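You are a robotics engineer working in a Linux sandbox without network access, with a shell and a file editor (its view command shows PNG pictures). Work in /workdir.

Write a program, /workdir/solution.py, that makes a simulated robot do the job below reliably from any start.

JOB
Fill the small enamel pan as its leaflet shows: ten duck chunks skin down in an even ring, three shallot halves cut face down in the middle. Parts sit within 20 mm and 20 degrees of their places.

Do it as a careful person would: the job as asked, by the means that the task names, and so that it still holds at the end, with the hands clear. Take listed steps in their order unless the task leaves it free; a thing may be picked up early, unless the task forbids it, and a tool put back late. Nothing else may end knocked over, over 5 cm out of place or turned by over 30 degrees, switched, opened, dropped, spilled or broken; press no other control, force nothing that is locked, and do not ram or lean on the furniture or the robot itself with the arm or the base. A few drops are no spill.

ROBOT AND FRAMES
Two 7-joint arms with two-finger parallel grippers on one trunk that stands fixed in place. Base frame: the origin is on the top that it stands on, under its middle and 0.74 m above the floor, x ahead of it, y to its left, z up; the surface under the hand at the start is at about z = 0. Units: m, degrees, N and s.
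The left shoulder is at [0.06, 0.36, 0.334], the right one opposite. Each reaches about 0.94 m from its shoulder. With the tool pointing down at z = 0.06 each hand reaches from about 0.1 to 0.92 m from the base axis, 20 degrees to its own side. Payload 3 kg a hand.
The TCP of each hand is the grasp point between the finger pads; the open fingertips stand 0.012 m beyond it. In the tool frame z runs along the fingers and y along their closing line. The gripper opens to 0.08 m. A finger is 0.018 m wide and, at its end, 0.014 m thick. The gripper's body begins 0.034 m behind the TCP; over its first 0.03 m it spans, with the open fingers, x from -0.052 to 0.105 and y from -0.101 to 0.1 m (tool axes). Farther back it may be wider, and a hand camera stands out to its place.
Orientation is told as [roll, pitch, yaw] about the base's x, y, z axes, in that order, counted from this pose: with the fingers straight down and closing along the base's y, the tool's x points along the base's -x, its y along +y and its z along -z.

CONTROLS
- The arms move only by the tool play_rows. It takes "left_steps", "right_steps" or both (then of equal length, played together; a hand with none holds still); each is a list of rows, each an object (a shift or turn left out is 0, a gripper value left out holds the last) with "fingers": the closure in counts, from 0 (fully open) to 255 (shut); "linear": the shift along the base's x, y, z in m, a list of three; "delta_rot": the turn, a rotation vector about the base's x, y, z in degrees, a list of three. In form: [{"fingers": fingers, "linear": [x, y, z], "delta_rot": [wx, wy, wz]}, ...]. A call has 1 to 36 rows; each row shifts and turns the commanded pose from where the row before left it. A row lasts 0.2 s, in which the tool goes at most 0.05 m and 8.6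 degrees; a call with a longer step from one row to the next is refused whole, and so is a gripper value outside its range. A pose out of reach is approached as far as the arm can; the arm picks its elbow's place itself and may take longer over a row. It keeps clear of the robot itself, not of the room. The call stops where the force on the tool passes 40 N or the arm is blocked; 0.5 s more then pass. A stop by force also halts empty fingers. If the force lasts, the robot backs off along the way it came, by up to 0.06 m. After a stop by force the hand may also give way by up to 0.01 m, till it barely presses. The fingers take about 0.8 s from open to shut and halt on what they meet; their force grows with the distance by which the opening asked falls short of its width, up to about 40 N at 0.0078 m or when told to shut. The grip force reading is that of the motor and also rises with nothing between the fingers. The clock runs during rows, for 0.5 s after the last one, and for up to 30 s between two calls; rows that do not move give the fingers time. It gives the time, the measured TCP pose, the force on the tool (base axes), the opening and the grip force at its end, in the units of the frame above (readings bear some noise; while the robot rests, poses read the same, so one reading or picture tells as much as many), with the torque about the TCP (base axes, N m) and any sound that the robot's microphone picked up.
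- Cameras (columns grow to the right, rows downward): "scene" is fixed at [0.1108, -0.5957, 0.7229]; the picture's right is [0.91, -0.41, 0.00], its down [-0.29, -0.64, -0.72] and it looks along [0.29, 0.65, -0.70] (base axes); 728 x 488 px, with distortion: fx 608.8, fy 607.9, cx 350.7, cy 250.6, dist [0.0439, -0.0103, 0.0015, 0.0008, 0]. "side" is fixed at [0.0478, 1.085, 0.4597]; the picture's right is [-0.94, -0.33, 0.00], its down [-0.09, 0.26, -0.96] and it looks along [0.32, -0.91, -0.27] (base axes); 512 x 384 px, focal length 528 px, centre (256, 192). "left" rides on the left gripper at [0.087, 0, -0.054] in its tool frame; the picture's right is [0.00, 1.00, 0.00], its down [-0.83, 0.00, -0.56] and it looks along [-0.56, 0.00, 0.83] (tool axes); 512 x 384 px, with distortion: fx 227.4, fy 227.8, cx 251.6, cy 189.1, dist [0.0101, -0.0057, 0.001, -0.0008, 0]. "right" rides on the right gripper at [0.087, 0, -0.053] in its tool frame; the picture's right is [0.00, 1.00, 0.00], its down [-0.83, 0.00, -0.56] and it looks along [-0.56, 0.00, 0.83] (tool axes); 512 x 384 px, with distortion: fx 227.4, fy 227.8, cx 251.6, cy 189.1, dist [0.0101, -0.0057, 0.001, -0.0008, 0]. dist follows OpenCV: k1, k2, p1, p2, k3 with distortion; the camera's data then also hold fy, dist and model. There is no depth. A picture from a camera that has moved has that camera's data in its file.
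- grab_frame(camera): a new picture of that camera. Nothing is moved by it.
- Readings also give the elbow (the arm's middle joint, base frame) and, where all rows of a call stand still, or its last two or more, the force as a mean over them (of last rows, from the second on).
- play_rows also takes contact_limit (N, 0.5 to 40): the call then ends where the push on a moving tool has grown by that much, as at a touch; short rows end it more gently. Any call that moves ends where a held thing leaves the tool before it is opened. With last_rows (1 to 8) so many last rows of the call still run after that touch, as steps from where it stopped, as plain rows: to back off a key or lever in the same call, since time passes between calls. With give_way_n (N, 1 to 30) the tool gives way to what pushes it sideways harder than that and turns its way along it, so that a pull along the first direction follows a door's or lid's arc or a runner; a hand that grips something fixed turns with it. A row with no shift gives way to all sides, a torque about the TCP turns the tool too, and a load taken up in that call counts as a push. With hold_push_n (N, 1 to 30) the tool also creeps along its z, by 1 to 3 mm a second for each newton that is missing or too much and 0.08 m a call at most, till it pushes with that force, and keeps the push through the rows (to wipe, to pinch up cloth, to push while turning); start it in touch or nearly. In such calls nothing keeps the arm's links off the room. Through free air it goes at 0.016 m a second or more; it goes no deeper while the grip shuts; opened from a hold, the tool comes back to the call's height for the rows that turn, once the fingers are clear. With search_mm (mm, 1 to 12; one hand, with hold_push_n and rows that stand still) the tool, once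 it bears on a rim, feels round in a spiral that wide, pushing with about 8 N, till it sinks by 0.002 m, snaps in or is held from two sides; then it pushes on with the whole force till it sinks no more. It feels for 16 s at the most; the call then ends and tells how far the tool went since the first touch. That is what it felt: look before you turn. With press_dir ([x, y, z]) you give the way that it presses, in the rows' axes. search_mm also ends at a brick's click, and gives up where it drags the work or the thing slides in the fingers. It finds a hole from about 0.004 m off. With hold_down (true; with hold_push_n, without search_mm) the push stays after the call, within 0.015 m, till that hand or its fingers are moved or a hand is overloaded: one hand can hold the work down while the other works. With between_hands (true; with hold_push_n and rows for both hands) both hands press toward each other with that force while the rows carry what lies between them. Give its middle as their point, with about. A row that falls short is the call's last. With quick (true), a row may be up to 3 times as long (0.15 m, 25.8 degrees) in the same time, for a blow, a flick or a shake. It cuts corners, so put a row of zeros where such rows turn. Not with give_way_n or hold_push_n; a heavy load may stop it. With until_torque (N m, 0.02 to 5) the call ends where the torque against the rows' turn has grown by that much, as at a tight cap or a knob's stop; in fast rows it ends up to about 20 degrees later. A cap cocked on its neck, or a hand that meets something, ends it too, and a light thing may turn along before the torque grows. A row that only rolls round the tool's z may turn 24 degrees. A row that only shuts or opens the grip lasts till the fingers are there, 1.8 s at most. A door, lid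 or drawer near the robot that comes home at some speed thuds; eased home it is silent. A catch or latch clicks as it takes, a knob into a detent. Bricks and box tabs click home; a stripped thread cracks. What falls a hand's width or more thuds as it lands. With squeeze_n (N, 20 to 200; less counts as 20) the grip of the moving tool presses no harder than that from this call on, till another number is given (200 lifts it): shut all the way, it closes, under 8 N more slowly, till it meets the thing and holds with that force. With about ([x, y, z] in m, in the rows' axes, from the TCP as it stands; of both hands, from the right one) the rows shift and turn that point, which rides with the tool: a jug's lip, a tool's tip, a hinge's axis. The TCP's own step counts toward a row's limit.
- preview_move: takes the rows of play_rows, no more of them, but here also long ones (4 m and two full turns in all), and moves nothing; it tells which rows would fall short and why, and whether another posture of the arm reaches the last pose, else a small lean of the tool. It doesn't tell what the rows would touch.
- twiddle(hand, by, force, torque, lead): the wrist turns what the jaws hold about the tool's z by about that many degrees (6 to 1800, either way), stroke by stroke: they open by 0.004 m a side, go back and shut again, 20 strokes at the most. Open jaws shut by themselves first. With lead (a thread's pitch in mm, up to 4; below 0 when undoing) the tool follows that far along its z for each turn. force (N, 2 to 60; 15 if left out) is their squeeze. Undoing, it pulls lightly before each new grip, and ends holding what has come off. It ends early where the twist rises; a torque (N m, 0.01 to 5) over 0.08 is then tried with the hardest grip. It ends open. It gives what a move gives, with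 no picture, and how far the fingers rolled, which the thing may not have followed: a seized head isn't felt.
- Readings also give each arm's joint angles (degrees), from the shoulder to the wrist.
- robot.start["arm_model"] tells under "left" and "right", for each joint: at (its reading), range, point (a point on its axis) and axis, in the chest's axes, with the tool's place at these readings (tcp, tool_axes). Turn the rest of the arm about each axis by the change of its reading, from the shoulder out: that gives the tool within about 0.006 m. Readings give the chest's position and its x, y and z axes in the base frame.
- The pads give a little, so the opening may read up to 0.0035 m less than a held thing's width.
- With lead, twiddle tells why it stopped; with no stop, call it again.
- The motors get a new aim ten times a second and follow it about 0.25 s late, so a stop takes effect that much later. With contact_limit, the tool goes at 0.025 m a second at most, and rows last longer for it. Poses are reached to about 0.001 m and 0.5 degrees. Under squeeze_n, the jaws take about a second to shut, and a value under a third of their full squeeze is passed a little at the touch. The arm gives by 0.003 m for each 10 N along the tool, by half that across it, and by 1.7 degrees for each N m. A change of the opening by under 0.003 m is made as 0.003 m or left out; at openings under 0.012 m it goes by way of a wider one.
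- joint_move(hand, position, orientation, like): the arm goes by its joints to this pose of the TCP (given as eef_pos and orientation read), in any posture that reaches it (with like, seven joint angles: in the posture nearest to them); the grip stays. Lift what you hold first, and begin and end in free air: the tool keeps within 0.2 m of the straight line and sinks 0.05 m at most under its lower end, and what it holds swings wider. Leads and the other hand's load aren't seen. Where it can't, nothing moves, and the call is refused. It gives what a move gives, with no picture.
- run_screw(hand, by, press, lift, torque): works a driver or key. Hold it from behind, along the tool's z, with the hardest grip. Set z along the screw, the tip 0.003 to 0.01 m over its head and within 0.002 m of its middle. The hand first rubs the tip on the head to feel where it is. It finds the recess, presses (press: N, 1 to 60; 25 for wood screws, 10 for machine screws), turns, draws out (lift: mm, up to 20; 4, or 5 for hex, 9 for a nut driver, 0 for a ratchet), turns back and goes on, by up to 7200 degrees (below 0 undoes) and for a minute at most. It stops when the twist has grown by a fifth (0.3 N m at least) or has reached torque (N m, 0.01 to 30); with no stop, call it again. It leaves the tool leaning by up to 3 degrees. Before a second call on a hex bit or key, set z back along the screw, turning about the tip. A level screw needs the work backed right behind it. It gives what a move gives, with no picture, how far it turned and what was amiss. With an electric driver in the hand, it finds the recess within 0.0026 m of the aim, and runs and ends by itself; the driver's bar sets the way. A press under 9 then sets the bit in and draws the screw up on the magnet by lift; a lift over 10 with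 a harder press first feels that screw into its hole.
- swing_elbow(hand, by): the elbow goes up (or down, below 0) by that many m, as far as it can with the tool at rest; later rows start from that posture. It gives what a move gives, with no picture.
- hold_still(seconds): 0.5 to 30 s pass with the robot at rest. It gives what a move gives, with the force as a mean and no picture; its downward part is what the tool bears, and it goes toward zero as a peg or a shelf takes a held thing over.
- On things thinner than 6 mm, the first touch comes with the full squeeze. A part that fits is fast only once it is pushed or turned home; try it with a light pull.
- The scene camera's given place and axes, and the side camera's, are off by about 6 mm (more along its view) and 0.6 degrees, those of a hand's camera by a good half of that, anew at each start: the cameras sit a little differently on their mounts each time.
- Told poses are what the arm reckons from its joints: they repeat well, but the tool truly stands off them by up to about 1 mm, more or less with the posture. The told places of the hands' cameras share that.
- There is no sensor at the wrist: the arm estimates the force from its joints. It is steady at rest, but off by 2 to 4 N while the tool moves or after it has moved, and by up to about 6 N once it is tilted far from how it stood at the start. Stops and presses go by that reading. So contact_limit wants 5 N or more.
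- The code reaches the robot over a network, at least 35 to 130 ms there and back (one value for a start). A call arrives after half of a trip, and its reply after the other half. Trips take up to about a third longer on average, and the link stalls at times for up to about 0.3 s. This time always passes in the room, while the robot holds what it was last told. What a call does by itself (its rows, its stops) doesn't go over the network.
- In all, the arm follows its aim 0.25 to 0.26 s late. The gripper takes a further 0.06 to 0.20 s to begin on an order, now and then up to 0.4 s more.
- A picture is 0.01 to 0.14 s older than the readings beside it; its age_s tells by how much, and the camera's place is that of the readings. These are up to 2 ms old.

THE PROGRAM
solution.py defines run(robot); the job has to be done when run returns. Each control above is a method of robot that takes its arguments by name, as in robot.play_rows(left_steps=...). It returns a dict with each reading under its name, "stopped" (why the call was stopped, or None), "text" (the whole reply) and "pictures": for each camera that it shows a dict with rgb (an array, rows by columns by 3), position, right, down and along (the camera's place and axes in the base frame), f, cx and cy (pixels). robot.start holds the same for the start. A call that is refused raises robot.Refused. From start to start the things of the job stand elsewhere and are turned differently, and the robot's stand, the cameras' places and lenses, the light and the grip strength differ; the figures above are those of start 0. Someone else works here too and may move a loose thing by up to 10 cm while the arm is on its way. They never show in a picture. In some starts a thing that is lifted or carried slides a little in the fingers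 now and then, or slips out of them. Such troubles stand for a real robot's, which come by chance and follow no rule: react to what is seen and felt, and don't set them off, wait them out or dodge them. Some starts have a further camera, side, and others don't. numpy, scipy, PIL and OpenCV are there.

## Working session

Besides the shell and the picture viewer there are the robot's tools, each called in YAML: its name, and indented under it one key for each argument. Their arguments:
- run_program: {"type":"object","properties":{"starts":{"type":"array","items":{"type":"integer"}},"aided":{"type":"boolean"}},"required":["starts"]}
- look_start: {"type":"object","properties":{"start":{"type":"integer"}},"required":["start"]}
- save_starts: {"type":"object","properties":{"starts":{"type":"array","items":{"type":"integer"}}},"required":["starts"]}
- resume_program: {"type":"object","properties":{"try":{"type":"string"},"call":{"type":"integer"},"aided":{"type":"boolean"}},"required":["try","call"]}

Start 0 reads:
t: 0.0
left_eef_pos: [0.5516, 0.2229, 0.2513]
left_orientation: [0.0, 0.0, 0.0]
left_ft_force: [0.0, 0.0, 0.0]
left_ft_torque: [0.0, 0.0, 0.0]
left_width: 0.0801
left_finger_force: 0.0
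left_joint angles: [11.0, -0.5, 4.6, 131.9, 0.1, 48.6, 15.6]
left_elbow: [0.1369, 0.338, 0.651]
right_eef_pos: [0.5266, -0.218, 0.3201]
right_orientation: [0.1, 0.1, 0.0]
right_ft_force: [0.0, 0.0, 0.0]
right_ft_torque: [0.0, 0.0, 0.0]
right_width: 0.0801
right_finger_force: 0.0
right_joint angles: [11.5, -9.4, 5.2, 131.2, 1.1, 58.3, 16.1]
right_elbow: [0.087, -0.3471, 0.6591]
chest position: [-0.0, 0.0, 0.3339]
chest axes: [[1.0, 0.0004, 0.0], [-0.0004, 1.0, 0.0], [0.0, 0.0, 1.0]]
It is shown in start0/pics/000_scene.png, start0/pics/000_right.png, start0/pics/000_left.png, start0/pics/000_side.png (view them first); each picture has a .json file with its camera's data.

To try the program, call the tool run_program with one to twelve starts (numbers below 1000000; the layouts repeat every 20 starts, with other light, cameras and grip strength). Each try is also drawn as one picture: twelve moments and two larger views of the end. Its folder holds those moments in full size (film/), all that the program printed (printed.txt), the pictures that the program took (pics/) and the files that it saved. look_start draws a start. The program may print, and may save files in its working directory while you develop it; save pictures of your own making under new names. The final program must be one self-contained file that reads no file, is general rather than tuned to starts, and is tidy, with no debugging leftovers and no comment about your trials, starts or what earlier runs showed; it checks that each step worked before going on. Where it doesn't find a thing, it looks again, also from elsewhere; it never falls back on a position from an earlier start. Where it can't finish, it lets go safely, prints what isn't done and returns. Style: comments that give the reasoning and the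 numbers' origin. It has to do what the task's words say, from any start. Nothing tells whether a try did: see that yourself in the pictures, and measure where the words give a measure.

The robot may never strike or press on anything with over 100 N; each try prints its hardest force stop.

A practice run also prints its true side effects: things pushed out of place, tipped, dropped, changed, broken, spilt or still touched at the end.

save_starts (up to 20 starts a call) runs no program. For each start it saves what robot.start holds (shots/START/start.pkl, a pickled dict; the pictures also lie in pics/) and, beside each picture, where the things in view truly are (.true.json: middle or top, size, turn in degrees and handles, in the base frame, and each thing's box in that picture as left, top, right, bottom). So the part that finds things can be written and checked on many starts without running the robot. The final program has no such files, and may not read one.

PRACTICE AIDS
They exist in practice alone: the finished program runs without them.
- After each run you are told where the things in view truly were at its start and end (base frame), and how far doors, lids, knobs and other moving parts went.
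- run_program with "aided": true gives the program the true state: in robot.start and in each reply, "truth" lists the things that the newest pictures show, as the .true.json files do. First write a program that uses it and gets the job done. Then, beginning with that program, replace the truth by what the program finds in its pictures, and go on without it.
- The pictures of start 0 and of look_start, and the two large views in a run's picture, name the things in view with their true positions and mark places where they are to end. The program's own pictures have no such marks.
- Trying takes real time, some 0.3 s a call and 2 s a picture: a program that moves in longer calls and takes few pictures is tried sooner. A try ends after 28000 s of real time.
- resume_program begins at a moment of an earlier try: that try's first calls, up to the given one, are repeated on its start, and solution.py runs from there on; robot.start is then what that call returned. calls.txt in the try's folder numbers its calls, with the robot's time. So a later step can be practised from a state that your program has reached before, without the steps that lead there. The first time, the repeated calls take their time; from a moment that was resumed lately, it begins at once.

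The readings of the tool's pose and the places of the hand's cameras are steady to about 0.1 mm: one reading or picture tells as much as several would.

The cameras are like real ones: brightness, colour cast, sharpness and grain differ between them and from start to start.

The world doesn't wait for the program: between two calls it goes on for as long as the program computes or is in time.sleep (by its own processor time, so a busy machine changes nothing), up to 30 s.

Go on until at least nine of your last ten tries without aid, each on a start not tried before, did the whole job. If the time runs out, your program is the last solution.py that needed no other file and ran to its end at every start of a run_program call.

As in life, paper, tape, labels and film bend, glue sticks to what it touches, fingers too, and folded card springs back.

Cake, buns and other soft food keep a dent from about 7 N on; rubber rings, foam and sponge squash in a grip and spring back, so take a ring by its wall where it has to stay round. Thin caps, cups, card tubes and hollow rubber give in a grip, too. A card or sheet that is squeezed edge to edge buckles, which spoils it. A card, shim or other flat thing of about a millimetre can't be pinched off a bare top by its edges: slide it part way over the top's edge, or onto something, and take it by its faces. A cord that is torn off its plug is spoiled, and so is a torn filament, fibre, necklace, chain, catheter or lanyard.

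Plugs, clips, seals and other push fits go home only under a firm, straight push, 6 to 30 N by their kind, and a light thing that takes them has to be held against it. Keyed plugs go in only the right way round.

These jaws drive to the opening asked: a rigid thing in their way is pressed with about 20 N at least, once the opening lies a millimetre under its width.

```bash
cd /workdir; ls -laR . | head -50; cat start0/pics/*.json; nproc; free -g; python3 -V; pip list 2>/dev/null
```

```text
.:
total 16
drwxr-xr-x  4 agent agent 4096 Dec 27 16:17 .
drwxr-xr-x 22 root  root  4096 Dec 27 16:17 ..
drwxr-xr-x  2 agent agent 4096 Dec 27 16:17 pics
drwxr-xr-x  3 agent agent 4096 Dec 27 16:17 start0

./pics:
total 8
drwxr-xr-x 2 agent agent 4096 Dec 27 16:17 .
drwxr-xr-x 4 agent agent 4096 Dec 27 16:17 ..

./start0:
total 12
drwxr-xr-x 3 agent agent 4096 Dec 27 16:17 .
drwxr-xr-x 4 agent agent 4096 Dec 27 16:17 ..
drwxr-xr-x 2 agent agent 4096 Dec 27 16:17 pics

./start0/pics:
total 1480
drwxr-xr-x 2 agent agent   4096 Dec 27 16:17 .
drwxr-xr-x 3 agent agent   4096 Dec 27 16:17 ..
-rw-r--r-- 1 agent agent    272 Jan  1  1970 000_left.json
-rw-r--r-- 1 agent agent 306755 Jan  1  1970 000_left.png
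-rw-r--r-- 1 agent agent    272 Jan  1  1970 000_right.json
-rw-r--r-- 1 agent agent 316819 Jan  1  1970 000_right.png
-rw-r--r-- 1 agent agent    277 Jan  1  1970 000_scene.json
-rw-r--r-- 1 agent agent 500779 Jan  1  1970 000_scene.png
-rw-r--r-- 1 agent agent    195 Jan  1  1970 000_side.json
-rw-r--r-- 1 agent agent 357751 Jan  1  1970 000_side.png
{"position": [0.4651, 0.2235, 0.305], "right": [0.0001, 1.0, 0.0005], "down": [0.8271, -0.0003, 0.5621], "along": [0.5621, 0.0003, -0.8271], "f": 227.4, "cx": 251.6, "cy": 189.1, "fy": 227.8, "dist": [0.0101, -0.0057, 0.001, -0.0008, 0], "model": "radial", "age_s": 0.094}{"position": [0.4388, -0.2175, 0.374], "right": [0.0016, 1.0, 0.0023], "down": [0.8276, -0.0026, 0.5613], "along": [0.5613, 0.001, -0.8277], "f": 227.4, "cx": 251.6, "cy": 189.1, "fy": 227.8, "dist": [0.0101, -0.0057, 0.001, -0.0008, 0], "model": "radial", "age_s": 0.099}{"position": [0.1108, -0.5957, 0.7229], "right": [0.9126, -0.4089, 0.0], "down": [-0.2853, -0.6367, -0.7164], "along": [0.2929, 0.6537, -0.6977], "f": 608.8, "cx": 350.7, "cy": 250.6, "fy": 607.9, "dist": [0.0439, -0.0103, 0.0015, 0.0008, 0], "model": "radial", "age_s": 0.092}{"position": [0.0478, 1.085, 0.4597], "right": [-0.944, -0.33, 0.0], "down": [-0.0899, 0.2572, -0.9622], "along": [0.3175, -0.9083, -0.2724], "f": 527.5, "cx": 256.0, "cy": 192.0, "age_s": 0.112}2
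               total        used        free      shared  buff/cache   available
Mem:               3           0           3           0           0           3
Swap:              0           0           0
Python 3.13.15
```

View /workdir/start0/pics/000_scene.png

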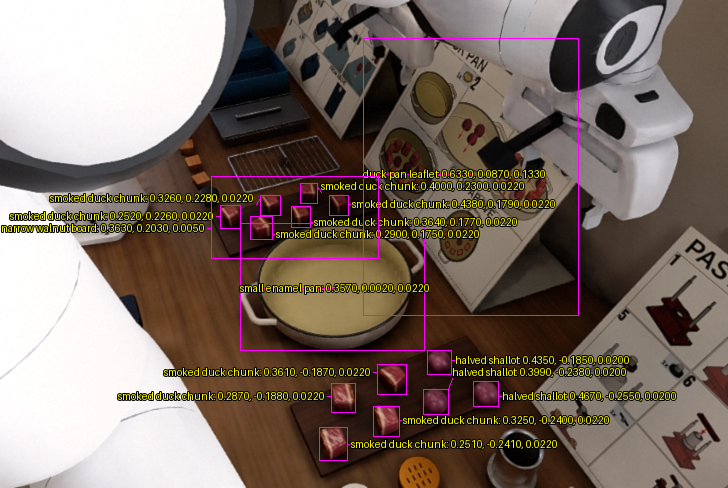

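View /workdir/start0/pics/000_right.png

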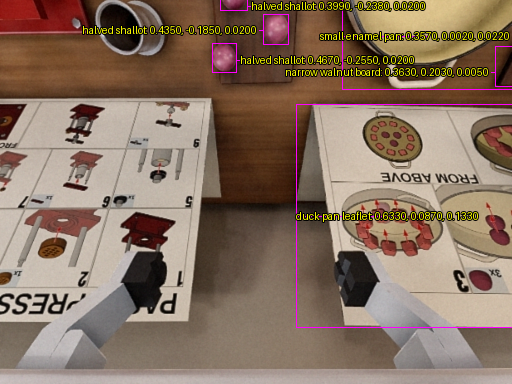

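View /workdir/start0/pics/000_left.png

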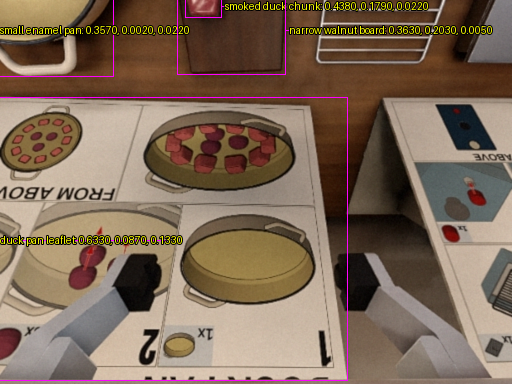

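View /workdir/start0/pics/000_side.png

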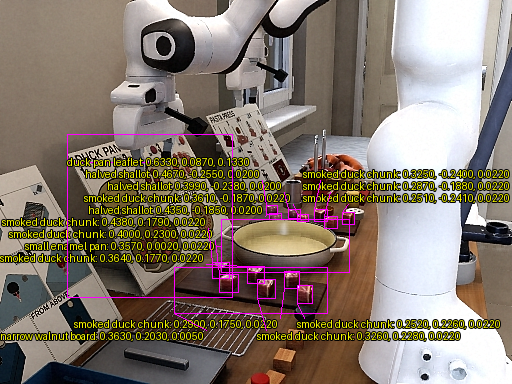

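save_starts:
  starts: [0,1,2,3,4,5,6,7,8,9,10,11,12,13,14,15,16,17,18,19]

```text
shots/0: start.pkl, pics/000_scene.true.json, pics/000_right.true.json, pics/000_left.true.json, pics/000_side.true.json
shots/1: start.pkl, pics/000_scene.true.json, pics/000_right.true.json, pics/000_left.true.json, pics/000_side.true.json
shots/2: start.pkl, pics/000_scene.true.json, pics/000_right.true.json, pics/000_left.true.json, pics/000_side.true.json
shots/3: start.pkl, pics/000_scene.true.json, pics/000_right.true.json, pics/000_left.true.json, pics/000_side.true.json
shots/4: start.pkl, pics/000_scene.true.json, pics/000_right.true.json, pics/000_left.true.json, pics/000_side.true.json
shots/5: start.pkl, pics/000_scene.true.json, pics/000_right.true.json, pics/000_left.true.json, pics/000_side.true.json
shots/6: start.pkl, pics/000_scene.true.json, pics/000_right.true.json, pics/000_left.true.json, pics/000_side.true.json
shots/7: start.pkl, pics/000_scene.true.json, pics/000_right.true.json, pics/000_left.true.json, pics/000_side.true.json
shots/8: start.pkl, pics/000_scene.true.json, pics/000_right.true.json, pics/000_left.true.json, pics/000_side.true.json
shots/9: start.pkl, pics/000_scene.true.json, pics/000_right.true.json, pics/000_left.true.json, pics/000_side.true.json
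shots/10: start.pkl, pics/000_scene.true.json, pics/000_right.true.json, pics/000_left.true.json, pics/000_side.true.json
shots/11: start.pkl, pics/000_scene.true.json, pics/000_right.true.json, pics/000_left.true.json, pics/000_side.true.json
shots/12: start.pkl, pics/000_scene.true.json, pics/000_right.true.json, pics/000_left.true.json, pics/000_side.true.json
shots/13: start.pkl, pics/000_scene.true.json, pics/000_right.true.json, pics/000_left.true.json, pics/000_side.true.json
shots/14: start.pkl, pics/000_scene.true.json, pics/000_right.true.json, pics/000_left.true.json, pics/000_side.true.json
shots/15: start.pkl, pics/000_scene.true.json, pics/000_right.true.json, pics/000_left.true.json, pics/000_side.true.json
shots/16: start.pkl, pics/000_scene.true.json, pics/000_right.true.json, pics/000_left.true.json, pics/000_side.true.json
shots/17: start.pkl, pics/000_scene.true.json, pics/000_right.true.json, pics/000_left.true.json, pics/000_side.true.json
shots/18: start.pkl, pics/000_scene.true.json, pics/000_right.true.json, pics/000_left.true.json, pics/000_side.true.json
shots/19: start.pkl, pics/000_scene.true.json, pics/000_right.true.json, pics/000_left.true.json, pics/000_side.true.json
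```

look_start:
  start: 1

```text
t: 0.0
left_eef_pos: [0.5358, 0.212, 0.3368]
left_orientation: [0.0, 0.1, 0.0]
left_ft_force: [0.0, 0.0, 0.0]
left_ft_torque: [0.0, 0.0, 0.0]
left_width: 0.0801
left_finger_force: 0.0
left_joint angles: [12.3, -8.5, 4.8, 127.6, 0.8, 60.9, 16.7]
left_elbow: [0.092, 0.3459, 0.659]
right_eef_pos: [0.6297, -0.2307, 0.3273]
right_orientation: [0.0, 0.0, -0.1]
right_ft_force: [0.0, 0.0, 0.0]
right_ft_torque: [0.0, 0.0, 0.0]
right_width: 0.0801
right_finger_force: 0.1
right_joint angles: [8.4, 6.5, 4.6, 111.1, -0.6, 62.4, 13.2]
right_elbow: [0.175, -0.3361, 0.639]
chest position: [0.0, -0.0, 0.3339]
chest axes: [[1.0, 0.0, 0.0], [0.0, 1.0, 0.0], [0.0, 0.0, 1.0]]
pictures: runs/002_start1/pics/000_scene.png, runs/002_start1/pics/000_right.png, runs/002_start1/pics/000_left.png, runs/002_start1/pics/000_side.png
```

View /workdir/runs/002_start1/pics/000_scene.png

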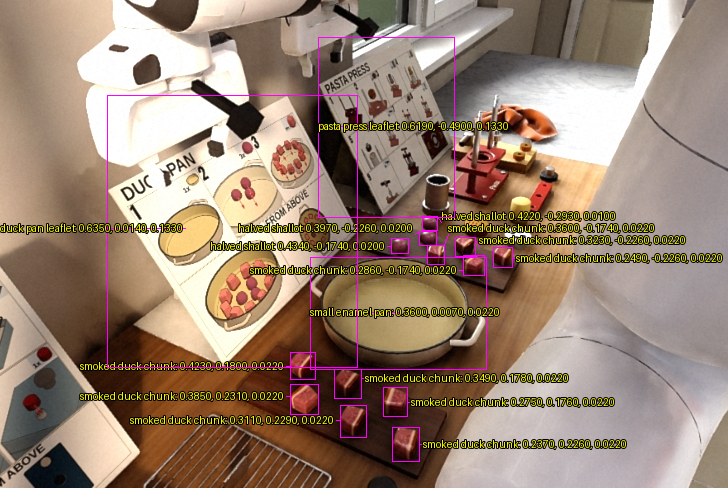

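```bash
cd /workdir; cat > /tmp/a.py <<'E'
import json,pickle,glob
for s in range(20):
    th={}
    for f in glob.glob(f'shots/{s}/pics/*.true.json'):
        for t in json.load(open(f))['things']:
            th[(t['name'],tuple(t['centre']))]=t
    st=pickle.load(open(f'shots/{s}/start.pkl','rb'))
    print('==',s,st['left_eef_pos'],st['right_eef_pos'],st['chest position'],st['pictures']['scene']['position'],list(st['pictures']))
    ch=[]
    for k,t in sorted(th.items()):
        if 'chunk' in k[0]: ch.append(f"({t['centre'][0]*1000:.0f},{t['centre'][1]*1000:.0f},{t['centre'][2]*1000:.0f} y{t['yaw']:.0f} t{t['tilt']})")
        else: print('  ',k[0],t['centre'],t['size'],t['yaw'],t['tilt'])
    print('  ',' '.join(ch))
E
python3 /tmp/a.py
```

```text
== 0 [0.5516, 0.2229, 0.2513] [0.5266, -0.218, 0.3201] [-0.0, 0.0, 0.3339] [ 0.1108 -0.5957  0.7229] ['scene', 'right', 'left', 'side']
   duck pan leaflet [0.633, 0.087, 0.133] [0.42, 0.193, 0.265] -91.0 0
   halved shallot [0.399, -0.238, 0.02] [0.033, 0.033, 0.02] 91.0 0
   halved shallot [0.435, -0.185, 0.02] [0.033, 0.033, 0.02] 141.0 0
   halved shallot [0.467, -0.255, 0.02] [0.033, 0.033, 0.02] 128.0 0
   narrow walnut board [0.363, 0.203, 0.005] [0.108, 0.28, 0.01] -88.0 0
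   small enamel pan [0.357, 0.002, 0.022] [0.238, 0.296, 0.044] -88.0 0
   (251,-241,22 y89 t90) (252,226,22 y100 t90) (287,-188,22 y-102 t90) (290,175,22 y-80 t90) (325,-240,22 y78 t90) (326,228,22 y92 t90) (361,-187,22 y105 t90) (364,177,22 y86 t90) (400,230,22 y-101 t90) (438,179,22 y88 t90)
== 1 [0.5358, 0.212, 0.3368] [0.6297, -0.2307, 0.3273] [0.0, -0.0, 0.3339] [0.0813 0.6336 0.6145] ['scene', 'right', 'left', 'side']
   duck pan leaflet [0.635, 0.014, 0.133] [0.42, 0.193, 0.265] -89.0 0
   halved shallot [0.397, -0.226, 0.02] [0.033, 0.033, 0.02] 90.0 0
   halved shallot [0.422, -0.293, 0.01] [0.033, 0.033, 0.02] 99.0 0
   halved shallot [0.434, -0.174, 0.02] [0.033, 0.033, 0.02] 140.0 0
   pasta press leaflet [0.619, -0.49, 0.133] [0.42, 0.193, 0.265] -90.0 0
   small enamel pan [0.36, 0.007, 0.022] [0.238, 0.296, 0.044] -90.0 0
   (237,226,22 y100 t90) (249,-226,22 y87 t90) (275,176,22 y-80 t90) (286,-174,22 y-103 t90) (311,229,22 y92 t90) (323,-226,22 y77 t90) (349,178,22 y86 t90) (360,-174,22 y104 t90) (385,231,22 y-101 t90) (423,180,22 y89 t90)
== 2 [0.4808, 0.4693, 0.2829] [0.5555, -0.0712, 0.3206] [-0.0, 0.0001, 0.3341] [0.0578 0.7283 0.7184] ['scene', 'right', 'left', 'side']
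   duck pan leaflet [0.633, 0.058, 0.133] [0.42, 0.193, 0.265] -92.0 0
   halved shallot [0.391, -0.19, 0.01] [0.033, 0.033, 0.02] 166.0 0
   halved shallot [0.399, -0.119, 0.02] [0.033, 0.033, 0.02] 88.0 0
   halved shallot [0.438, -0.069, 0.02] [0.033, 0.033, 0.02] 138.0 0
   small enamel pan [0.316, 0.106, 0.022] [0.238, 0.296, 0.044] -90.0 0
   wire smoker grid [0.397, 0.462, 0.015] [0.127, 0.197, 0.03] -90.0 0
   (232,333,22 y97 t90) (251,-114,22 y85 t90) (267,280,22 y-83 t90) (290,-64,22 y-105 t90) (306,331,22 y89 t90) (325,-117,22 y75 t90) (341,278,22 y82 t90) (364,-66,22 y102 t90) (380,329,22 y-104 t90) (415,276,22 y85 t90)
== 3 [0.5176, 0.2431, 0.2717] [0.6135, -0.3063, 0.2654] [0.0001, 0.0, 0.334] [ 0.4873 -0.5813  0.8144] ['scene', 'right', 'left', 'side']
   halved shallot [0.367, -0.238, 0.02] [0.033, 0.033, 0.02] 90.0 0
   halved shallot [0.404, -0.186, 0.02] [0.033, 0.033, 0.02] 140.0 0
   halved shallot [0.446, -0.25, 0.02] [0.033, 0.033, 0.02] 85.0 0
   pasta press leaflet [0.619, -0.49, 0.133] [0.42, 0.193, 0.265] -90.0 0
   press barrel [0.435, -0.36, 0.038] [0.058, 0.058, 0.075] -90.0 0
   small enamel pan [0.347, -0.001, 0.022] [0.238, 0.296, 0.044] -87.0 0
   (219,-238,22 y88 t90) (249,226,22 y99 t90) (256,-186,22 y-103 t90) (286,174,22 y-81 t90) (293,-238,22 y77 t90) (323,226,22 y90 t90) (330,-186,22 y104 t90) (360,174,22 y84 t90) (397,226,22 y-102 t90) (434,174,22 y87 t90)
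== 4 [0.5993, 0.2987, 0.2602] [0.477, -0.2323, 0.2754] [-0.0001, -0.0, 0.334] [0.1566 0.6601 0.7408] ['scene', 'right', 'left', 'side']
   halved shallot [0.397, -0.226, 0.02] [0.033, 0.033, 0.02] 90.0 0
   halved shallot [0.434, -0.174, 0.02] [0.033, 0.033, 0.02] 140.0 0
   halved shallot [0.466, -0.295, 0.01] [0.033, 0.033, 0.02] 90.0 0
   narrow walnut board [0.36, -0.2, 0.005] [0.108, 0.28, 0.01] -90.0 0
   press barrel [0.435, -0.36, 0.038] [0.058, 0.058, 0.075] -90.0 0
   small enamel pan [0.362, -0.008, 0.022] [0.238, 0.296, 0.044] -89.0 0
   (175,211,22 y103 t90) (216,162,22 y-77 t90) (249,-226,22 y87 t90) (249,217,22 y95 t90) (286,-174,22 y-103 t90) (290,168,22 y89 t90) (322,223,22 y-98 t90) (323,-226,22 y77 t90) (360,-174,22 y104 t90) (363,174,22 y91 t90)
== 5 [0.5573, 0.3742, 0.2624] [0.5225, -0.0542, 0.3204] [0.0, -0.0001, 0.334] [ 0.3461 -0.4391  0.7955] ['scene', 'right', 'left', 'side']
   duck pan leaflet [0.629, 0.127, 0.133] [0.42, 0.193, 0.265] -90.0 0
   halved shallot [0.398, -0.139, 0.02] [0.033, 0.033, 0.02] 88.0 0
   halved shallot [0.437, -0.089, 0.02] [0.033, 0.033, 0.02] 138.0 0
   halved shallot [0.472, -0.142, 0.02] [0.033, 0.033, 0.02] -172.0 0
   small enamel pan [0.356, 0.1, 0.022] [0.238, 0.296, 0.044] -88.0 0
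   wire smoker grid [0.397, 0.462, 0.015] [0.127, 0.197, 0.03] -90.0 0
   (241,325,22 y101 t90) (250,-134,22 y85 t90) (280,274,22 y-79 t90) (289,-83,22 y-105 t90) (315,328,22 y93 t90) (324,-137,22 y75 t90) (354,278,22 y87 t90) (363,-86,22 y102 t90) (389,331,22 y-100 t90) (428,281,22 y89 t90)
== 6 [0.5035, 0.2451, 0.268] [0.604, -0.3355, 0.33] [0.0001, -0.0001, 0.3339] [0.2229 0.6845 0.6913] ['scene', 'right', 'left', 'side']
   duck pan leaflet [0.615, 0.023, 0.133] [0.42, 0.193, 0.265] -90.0 0
   halved shallot [0.393, -0.246, 0.02] [0.033, 0.033, 0.02] 89.0 0
   halved shallot [0.431, -0.195, 0.02] [0.033, 0.033, 0.02] 139.0 0
   halved shallot [0.462, -0.275, 0.02] [0.033, 0.033, 0.02] 24.0 0
   pasta press leaflet [0.619, -0.49, 0.133] [0.42, 0.193, 0.265] -90.0 0
   small enamel pan [0.332, -0.007, 0.022] [0.238, 0.296, 0.044] -88.0 0
   (184,236,22 y96 t90) (218,182,22 y-84 t90) (245,-244,22 y87 t90) (258,232,22 y87 t90) (283,-193,22 y-104 t90) (292,178,22 y81 t90) (319,-245,22 y76 t90) (332,228,22 y-105 t90) (357,-194,22 y103 t90) (366,174,22 y84 t90)
== 7 [0.6051, 0.2849, 0.2633] [0.6198, -0.2203, 0.2585] [0.0001, 0.0002, 0.334] [0.1942 0.9121 0.9431] ['scene', 'right', 'left', 'side']
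   duck pan leaflet [0.629, 0.0, 0.133] [0.42, 0.193, 0.265] -90.0 0
   halved shallot [0.412, -0.233, 0.02] [0.033, 0.033, 0.02] 91.0 0
   halved shallot [0.449, -0.18, 0.02] [0.033, 0.033, 0.02] 141.0 0
   halved shallot [0.486, -0.232, 0.02] [0.033, 0.033, 0.02] -169.0 0
   press barrel [0.435, -0.36, 0.038] [0.058, 0.058, 0.075] -90.0 0
   small enamel pan [0.36, 0.0, 0.022] [0.238, 0.296, 0.044] -90.0 0
   (236,224,22 y99 t90) (265,-235,22 y88 t90) (273,172,22 y-81 t90) (301,-183,22 y-102 t90) (310,224,22 y91 t90) (339,-234,22 y78 t90) (347,172,22 y84 t90) (375,-181,22 y105 t90) (384,225,22 y-102 t90) (421,173,22 y87 t90)
== 8 [0.5663, 0.3691, 0.3228] [0.6192, -0.1188, 0.2802] [-0.0, 0.0, 0.3341] [ 0.1902 -0.6188  0.6293] ['scene', 'right', 'left', 'side']
   duck pan leaflet [0.631, 0.071, 0.133] [0.42, 0.193, 0.265] -92.0 0
   halved shallot [0.366, -0.143, 0.02] [0.033, 0.033, 0.02] 88.0 0
   halved shallot [0.405, -0.092, 0.02] [0.033, 0.033, 0.02] 138.0 0
   halved shallot [0.44, -0.183, 0.016] [0.033, 0.033, 0.02] 82.0 27
   pasta press leaflet [0.619, -0.39, 0.133] [0.42, 0.193, 0.265] -90.0 0
   small enamel pan [0.362, 0.105, 0.022] [0.238, 0.296, 0.044] -89.0 0
   (214,332,22 y98 t90) (218,-138,22 y86 t90) (250,279,22 y-82 t90) (257,-88,22 y-104 t90) (288,331,22 y90 t90) (292,-141,22 y76 t90) (324,278,22 y83 t90) (331,-90,22 y102 t90) (362,330,22 y-103 t90) (398,277,22 y86 t90)
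== 9 [0.4747, 0.2288, 0.2835] [0.6049, -0.2264, 0.3312] [-0.0001, 0.0001, 0.3339] [0.0893 0.6262 0.677 ] ['scene', 'right', 'left', 'side']
   halved shallot [0.397, -0.226, 0.02] [0.033, 0.033, 0.02] 90.0 0
   halved shallot [0.434, -0.174, 0.02] [0.033, 0.033, 0.02] 140.0 0
   halved shallot [0.471, -0.226, 0.02] [0.033, 0.033, 0.02] -170.0 0
   narrow walnut board [0.339, 0.197, 0.005] [0.108, 0.28, 0.01] -86.0 0
   small enamel pan [0.36, 0.0, 0.022] [0.238, 0.296, 0.044] -90.0 0
   wire smoker grid [0.397, 0.362, 0.015] [0.127, 0.197, 0.03] -90.0 0
   (226,216,22 y102 t90) (249,-226,22 y87 t90) (266,166,22 y-78 t90) (286,-174,22 y-103 t90) (300,221,22 y94 t90) (323,-226,22 y77 t90) (340,171,22 y88 t90) (360,-174,22 y104 t90) (374,225,22 y-99 t90) (414,176,22 y90 t90)
== 10 [0.488, 0.4616, 0.2827] [0.5353, -0.0693, 0.3171] [-0.0, -0.0, 0.334] [-0.2091 -0.328   0.7476] ['scene', 'right', 'left', 'side']
   duck pan leaflet [0.584, 0.102, 0.133] [0.42, 0.193, 0.265] -88.0 0
   halved shallot [0.269, -0.126, 0.02] [0.033, 0.033, 0.02] 92.0 0
   halved shallot [0.305, -0.073, 0.02] [0.033, 0.033, 0.02] 142.0 0
   halved shallot [0.368, -0.119, 0.02] [0.033, 0.033, 0.02] -40.0 0
   small enamel pan [0.308, 0.1, 0.022] [0.238, 0.296, 0.044] -91.0 0
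   wire smoker grid [0.347, 0.462, 0.015] [0.127, 0.197, 0.03] -90.0 0
   (122,-131,22 y89 t90) (157,-78,22 y-101 t90) (182,318,22 y98 t90) (195,-129,22 y79 t90) (219,266,22 y-82 t90) (231,-76,22 y106 t90) (256,318,22 y90 t90) (293,266,22 y84 t90) (330,318,22 y-103 t90) (367,265,22 y87 t90)
== 11 [0.4996, 0.2726, 0.295] [0.4932, -0.2296, 0.3129] [-0.0001, -0.0, 0.334] [ 0.2915 -0.7425  0.6069] ['scene', 'right', 'left', 'side']
   duck pan leaflet [0.584, -0.04, 0.133] [0.42, 0.193, 0.265] -91.0 0
   halved shallot [0.329, -0.234, 0.02] [0.033, 0.033, 0.02] 31.0 0
   halved shallot [0.385, -0.172, 0.02] [0.033, 0.033, 0.02] 139.0 0
   halved shallot [0.414, -0.282, 0.01] [0.033, 0.033, 0.02] -46.0 0
   press barrel [0.385, -0.36, 0.038] [0.058, 0.058, 0.075] -90.0 0
   small enamel pan [0.31, 0.0, 0.022] [0.238, 0.296, 0.044] -90.0 0
   (180,228,22 y97 t90) (199,-220,22 y86 t90) (215,175,22 y-83 t90) (237,-169,22 y-104 t90) (254,226,22 y89 t90) (272,-222,22 y76 t90) (289,173,22 y82 t90) (311,-171,22 y103 t90) (328,224,22 y-104 t90) (363,171,22 y85 t90)
== 12 [0.5846, 0.1505, 0.2492] [0.516, -0.3074, 0.3281] [-0.0, -0.0, 0.3341] [ 0.1114 -0.7014  0.6634] ['scene', 'right', 'left', 'side']
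   duck pan leaflet [0.629, -0.038, 0.133] [0.42, 0.193, 0.265] -89.0 0
   halved shallot [0.397, -0.276, 0.02] [0.033, 0.033, 0.02] 90.0 0
   halved shallot [0.434, -0.224, 0.02] [0.033, 0.033, 0.02] 140.0 0
   halved shallot [0.447, -0.335, 0.01] [0.033, 0.033, 0.02] -60.0 0
   press barrel [0.435, -0.41, 0.038] [0.058, 0.058, 0.075] -90.0 0
   small enamel pan [0.344, -0.051, 0.022] [0.238, 0.296, 0.044] -88.0 0
   (241,171,22 y101 t90) (249,-276,22 y87 t90) (280,120,22 y-79 t90) (286,-224,22 y-103 t90) (315,174,22 y93 t90) (323,-276,22 y77 t90) (354,123,22 y86 t90) (360,-224,22 y104 t90) (389,177,22 y-100 t90) (428,126,22 y89 t90)
== 13 [0.6214, 0.3013, 0.3389] [0.578, -0.2264, 0.3353] [-0.0, -0.0001, 0.3341] [ 0.5744 -0.7074  0.6319] ['scene', 'right', 'left', 'side']
   duck pan leaflet [0.619, -0.013, 0.133] [0.42, 0.193, 0.265] -90.0 0
   halved shallot [0.356, -0.233, 0.02] [0.033, 0.033, 0.02] 85.0 0
   halved shallot [0.403, -0.172, 0.02] [0.033, 0.033, 0.02] 0.0 0
   halved shallot [0.43, -0.24, 0.02] [0.033, 0.033, 0.02] -175.0 0
   press barrel [0.435, -0.36, 0.038] [0.058, 0.058, 0.075] -90.0 0
   small enamel pan [0.348, -0.002, 0.022] [0.238, 0.296, 0.044] -90.0 0
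   (154,234,22 y96 t90) (189,181,22 y-84 t90) (209,-221,22 y83 t90) (228,232,22 y88 t90) (250,-172,22 y-108 t90) (263,178,22 y82 t90) (282,-227,22 y72 t90) (302,229,22 y-105 t90) (324,-178,22 y99 t90) (337,175,22 y85 t90)
== 14 [0.5898, 0.3721, 0.3331] [0.4822, -0.0522, 0.2427] [0.0001, -0.0, 0.3341] [0.0697 0.8055 0.5991] ['scene', 'right', 'left', 'side']
   duck pan leaflet [0.624, 0.068, 0.133] [0.42, 0.193, 0.265] -91.0 0
   halved shallot [0.404, -0.129, 0.02] [0.033, 0.033, 0.02] 90.0 0
   halved shallot [0.44, -0.077, 0.02] [0.033, 0.033, 0.02] 140.0 0
   halved shallot [0.489, -0.197, 0.01] [0.033, 0.033, 0.02] 10.0 0
   narrow walnut board [0.366, -0.103, 0.005] [0.108, 0.28, 0.01] -90.0 0
   small enamel pan [0.36, 0.1, 0.022] [0.238, 0.296, 0.044] -90.0 0
   (219,315,22 y100 t90) (256,-129,22 y88 t90) (257,264,22 y-79 t90) (292,-77,22 y-103 t90) (293,318,22 y92 t90) (330,-129,22 y78 t90) (331,267,22 y86 t90) (366,-77,22 y104 t90) (367,320,22 y-101 t90) (405,269,22 y89 t90)
== 15 [0.5266, 0.2477, 0.2521] [0.617, -0.2636, 0.3389] [0.0001, 0.0001, 0.3341] [0.1245 0.6152 0.6698] ['scene', 'right', 'left', 'side']
   halved shallot [0.397, -0.226, 0.02] [0.033, 0.033, 0.02] 90.0 0
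   halved shallot [0.434, -0.174, 0.02] [0.033, 0.033, 0.02] 140.0 0
   halved shallot [0.472, -0.295, 0.01] [0.033, 0.033, 0.02] -130.0 0
   narrow walnut board [0.35, 0.208, 0.005] [0.108, 0.28, 0.01] -89.0 0
   small enamel pan [0.365, -0.004, 0.022] [0.238, 0.296, 0.044] -91.0 0
   wire smoker grid [0.397, 0.362, 0.015] [0.127, 0.197, 0.03] -90.0 0
   (239,232,22 y100 t90) (249,-226,22 y87 t90) (277,181,22 y-80 t90) (286,-174,22 y-103 t90) (313,234,22 y91 t90) (323,-226,22 y77 t90) (351,182,22 y85 t90) (360,-174,22 y104 t90) (387,235,22 y-101 t90) (425,184,22 y88 t90)
== 16 [0.5471, 0.3679, 0.3274] [0.6612, -0.1138, 0.2981] [0.0001, -0.0002, 0.3339] [ 0.1545 -0.6022  0.5805] ['scene', 'right', 'left', 'side']
   duck pan leaflet [0.63, 0.101, 0.133] [0.42, 0.193, 0.265] -88.0 0
   halved shallot [0.383, -0.131, 0.02] [0.033, 0.033, 0.02] 88.0 0
   halved shallot [0.441, -0.077, 0.02] [0.033, 0.033, 0.02] -95.0 0
   halved shallot [0.524, -0.146, 0.01] [0.033, 0.033, 0.02] 180.0 0
   pasta press leaflet [0.619, -0.39, 0.133] [0.42, 0.193, 0.265] -90.0 0
   small enamel pan [0.36, 0.1, 0.022] [0.238, 0.296, 0.044] -90.0 0
   (235,-125,22 y85 t90) (235,318,22 y102 t90) (275,-74,22 y-105 t90) (276,269,22 y-78 t90) (309,-128,22 y75 t90) (309,323,22 y94 t90) (349,-77,22 y102 t90) (349,274,22 y88 t90) (383,328,22 y-99 t90) (423,278,22 y91 t90)
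== 17 [0.5399, 0.4085, 0.3138] [0.6031, -0.0263, 0.3351] [-0.0001, 0.0001, 0.3339] [0.1431 0.7028 0.7637] ['scene', 'right', 'left', 'side']
   duck pan leaflet [0.629, 0.1, 0.133] [0.42, 0.193, 0.265] -90.0 0
   halved shallot [0.383, -0.139, 0.02] [0.033, 0.033, 0.02] 84.0 0
   halved shallot [0.425, -0.091, 0.02] [0.033, 0.033, 0.02] 134.0 0
   halved shallot [0.527, -0.147, 0.01] [0.033, 0.033, 0.02] 180.0 0
   small enamel pan [0.311, 0.096, 0.022] [0.238, 0.296, 0.044] -90.0 0
   wire smoker grid [0.397, 0.462, 0.015] [0.127, 0.197, 0.03] -90.0 0
   (230,334,22 y97 t90) (236,-125,22 y82 t90) (266,281,22 y-82 t90) (278,-77,22 y-108 t90) (304,332,22 y89 t90) (310,-132,22 y72 t90) (340,280,22 y83 t90) (351,-84,22 y98 t90) (378,331,22 y-104 t90) (414,278,22 y86 t90)
== 18 [0.6231, 0.2514, 0.2917] [0.489, -0.2372, 0.2913] [-0.0001, 0.0001, 0.3339] [ 0.2063 -0.713   0.6701] ['scene', 'right', 'left', 'side']
   duck pan leaflet [0.578, 0.039, 0.133] [0.42, 0.193, 0.265] -90.0 0
   halved shallot [0.335, -0.234, 0.02] [0.033, 0.033, 0.02] 95.0 0
   halved shallot [0.367, -0.179, 0.02] [0.033, 0.033, 0.02] 145.0 0
   halved shallot [0.409, -0.227, 0.02] [0.033, 0.033, 0.02] -165.0 0
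   press barrel [0.385, -0.36, 0.038] [0.058, 0.058, 0.075] -90.0 0
   small enamel pan [0.252, 0.011, 0.022] [0.238, 0.296, 0.044] -90.0 0
   (188,-247,22 y93 t90) (199,226,22 y99 t90) (220,-192,22 y-98 t90) (236,174,22 y-81 t90) (262,-241,22 y83 t90) (273,226,22 y90 t90) (294,-185,22 y109 t90) (310,174,22 y84 t90) (347,226,22 y-102 t90) (384,174,22 y87 t90)
== 19 [0.6154, 0.2469, 0.2838] [0.5506, -0.1789, 0.3459] [-0.0, -0.0001, 0.334] [ 0.087  -0.6182  0.7584] ['scene', 'right', 'left', 'side']
   duck pan leaflet [0.583, -0.032, 0.133] [0.42, 0.193, 0.265] -88.0 0
   halved shallot [0.324, -0.231, 0.02] [0.033, 0.033, 0.02] 86.0 0
   halved shallot [0.364, -0.182, 0.02] [0.033, 0.033, 0.02] 136.0 0
   halved shallot [0.4, -0.253, 0.02] [0.033, 0.033, 0.02] 17.0 0
   press barrel [0.385, -0.36, 0.038] [0.058, 0.058, 0.075] -90.0 0
   small enamel pan [0.305, 0.006, 0.022] [0.238, 0.296, 0.044] -89.0 0
   (176,-222,22 y84 t90) (199,226,22 y99 t90) (216,-172,22 y-106 t90) (236,174,22 y-81 t90) (250,-227,22 y74 t90) (273,226,22 y90 t90) (290,-177,22 y100 t90) (310,174,22 y84 t90) (347,226,22 y-102 t90) (384,174,22 y87 t90)
```

```bash
cd /workdir; cat > /tmp/a.py <<'E'
import pickle,cv2,numpy as np
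ims=[]
for s in range(20):
    st=pickle.load(open(f'shots/{s}/start.pkl','rb'))
    im=st['pictures']['scene']['rgb'][:,:,::-1]
    im=cv2.resize(im,(480,322),interpolation=cv2.INTER_AREA)
    cv2.putText(im,str(s),(5,25),0,1,(0,255,0),2)
    ims.append(im)
cv2.imwrite('/tmp/m.png',np.vstack([np.hstack(ims[i*4:i*4+4]) for i in range(5)]))
E
python3 /tmp/a.py
```

```text
(no output)
```

View /tmp/m.png

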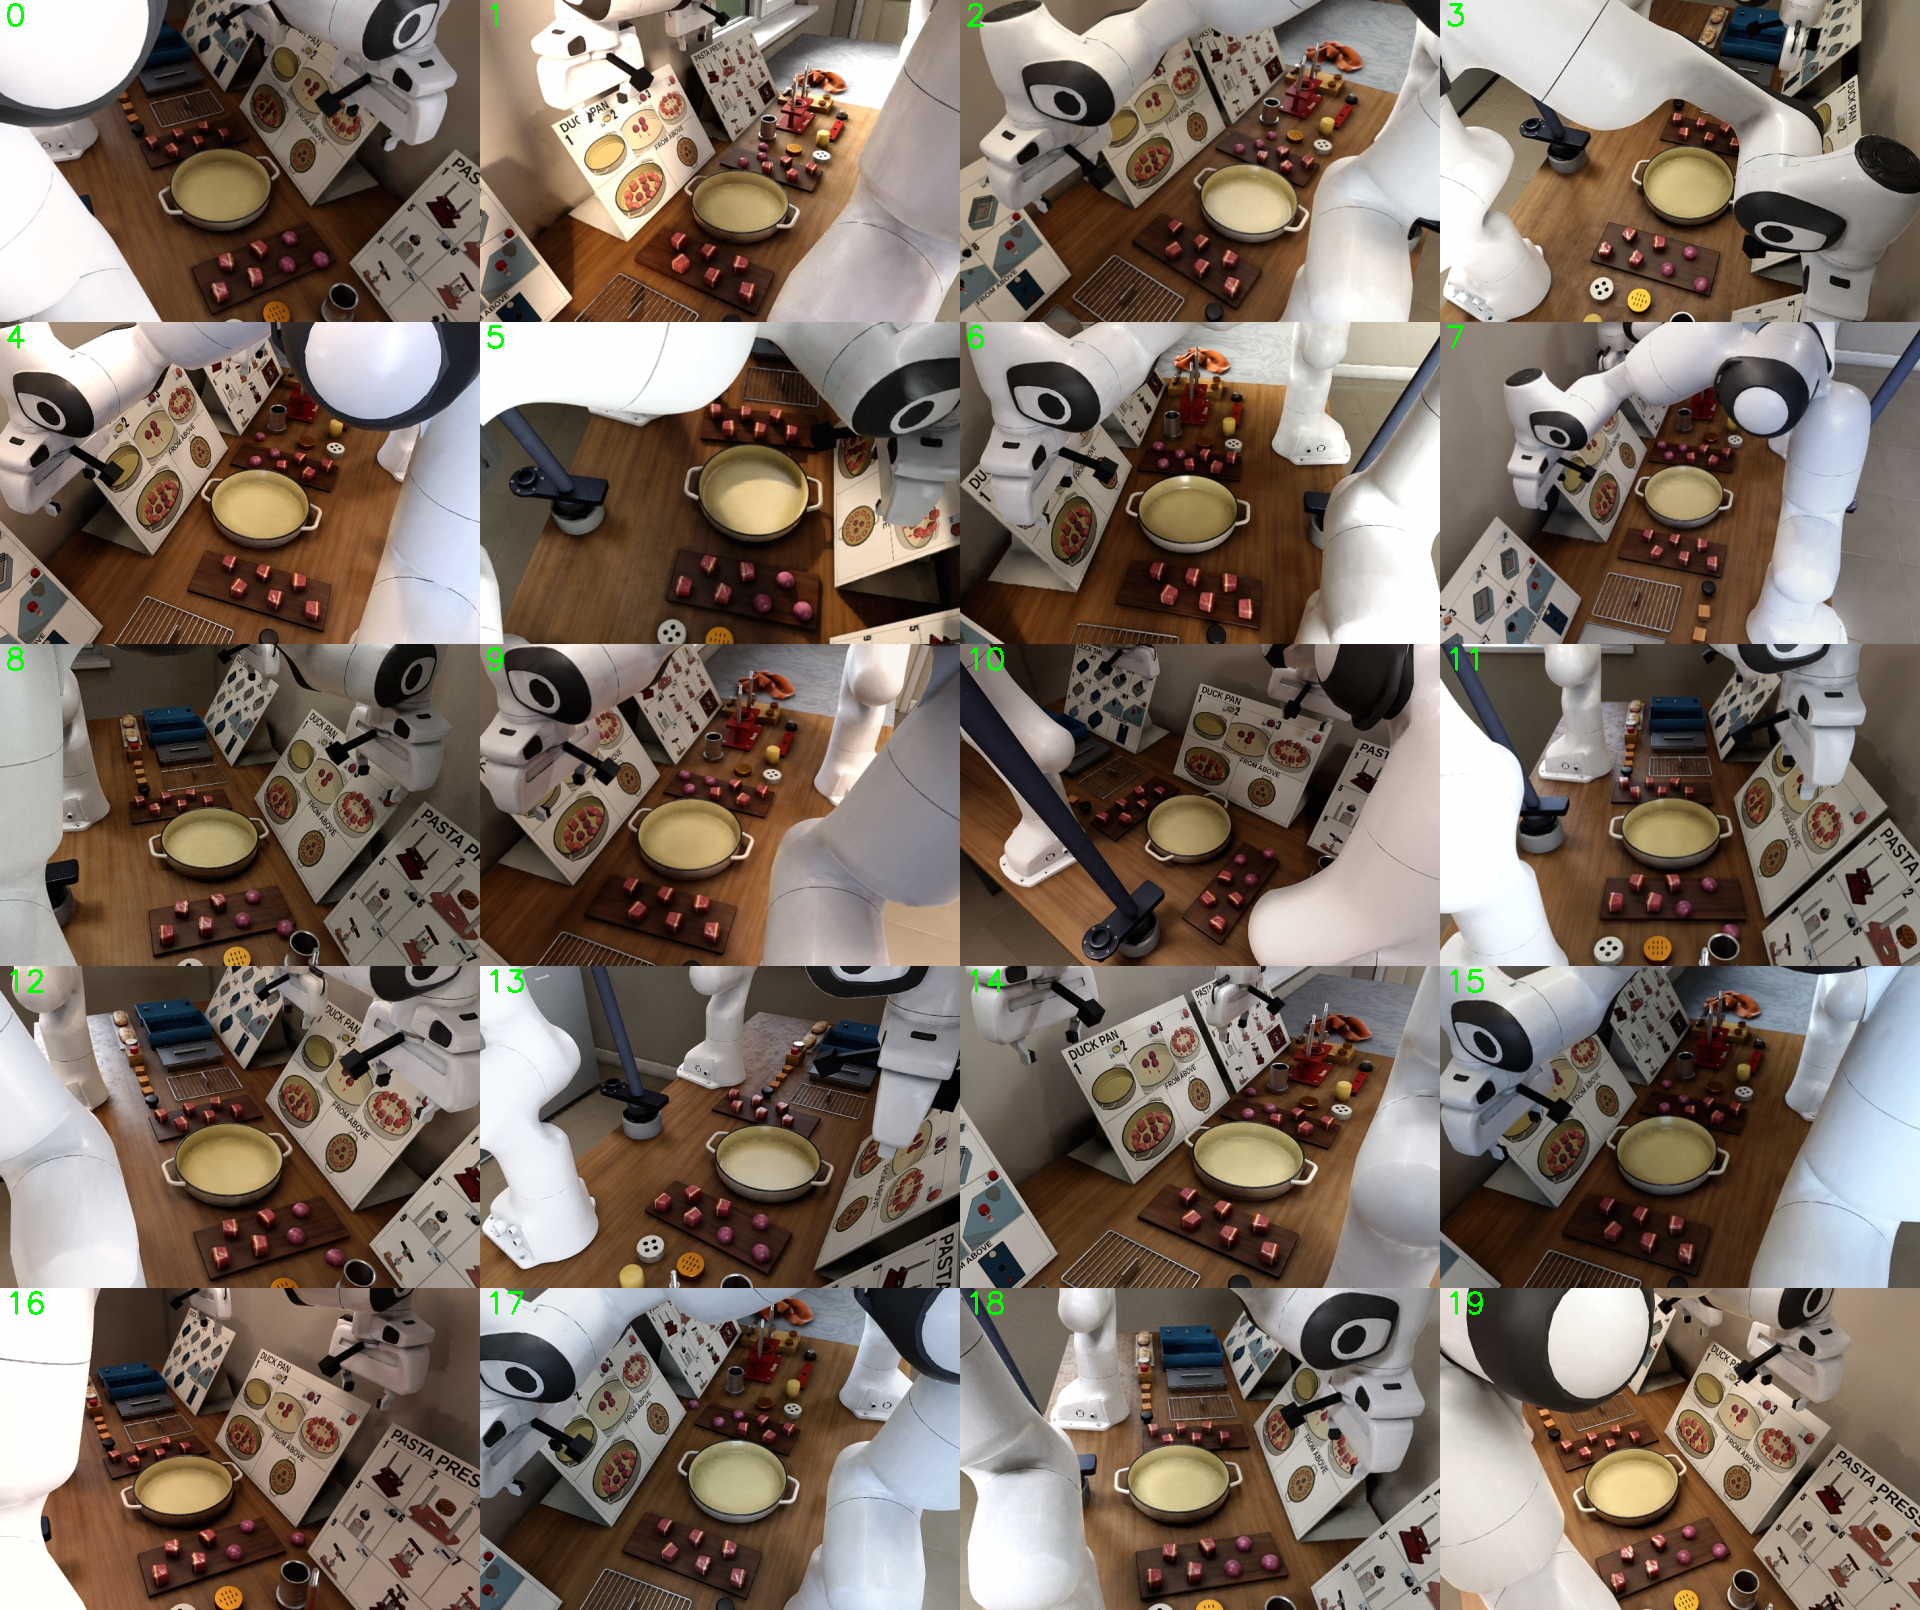

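```bash
cd /workdir; cat > /tmp/a.py <<'E'
import pickle,cv2,numpy as np
def g(s,c): return pickle.load(open(f'shots/{s}/start.pkl','rb'))['pictures'][c]['rgb'][:,:,::-1]
a=cv2.resize(g(14,'scene')[50:350,110:430],None,fx=3,fy=3,interpolation=cv2.INTER_CUBIC)
b=cv2.resize(g(14,'scene')[310:480,250:560],None,fx=3,fy=3,interpolation=cv2.INTER_CUBIC)
c=cv2.resize(g(5,'scene')[330:488,270:540],None,fx=3,fy=3,interpolation=cv2.INTER_CUBIC)
o=np.zeros((1000,1900,3),np.uint8)
o[:900,:960]=a;o[:510,965:965+930]=b;o[515:515+474,965:965+810]=c
cv2.imwrite('/tmp/m.png',o)
E
python3 /tmp/a.py
```

```text
(no output)
```

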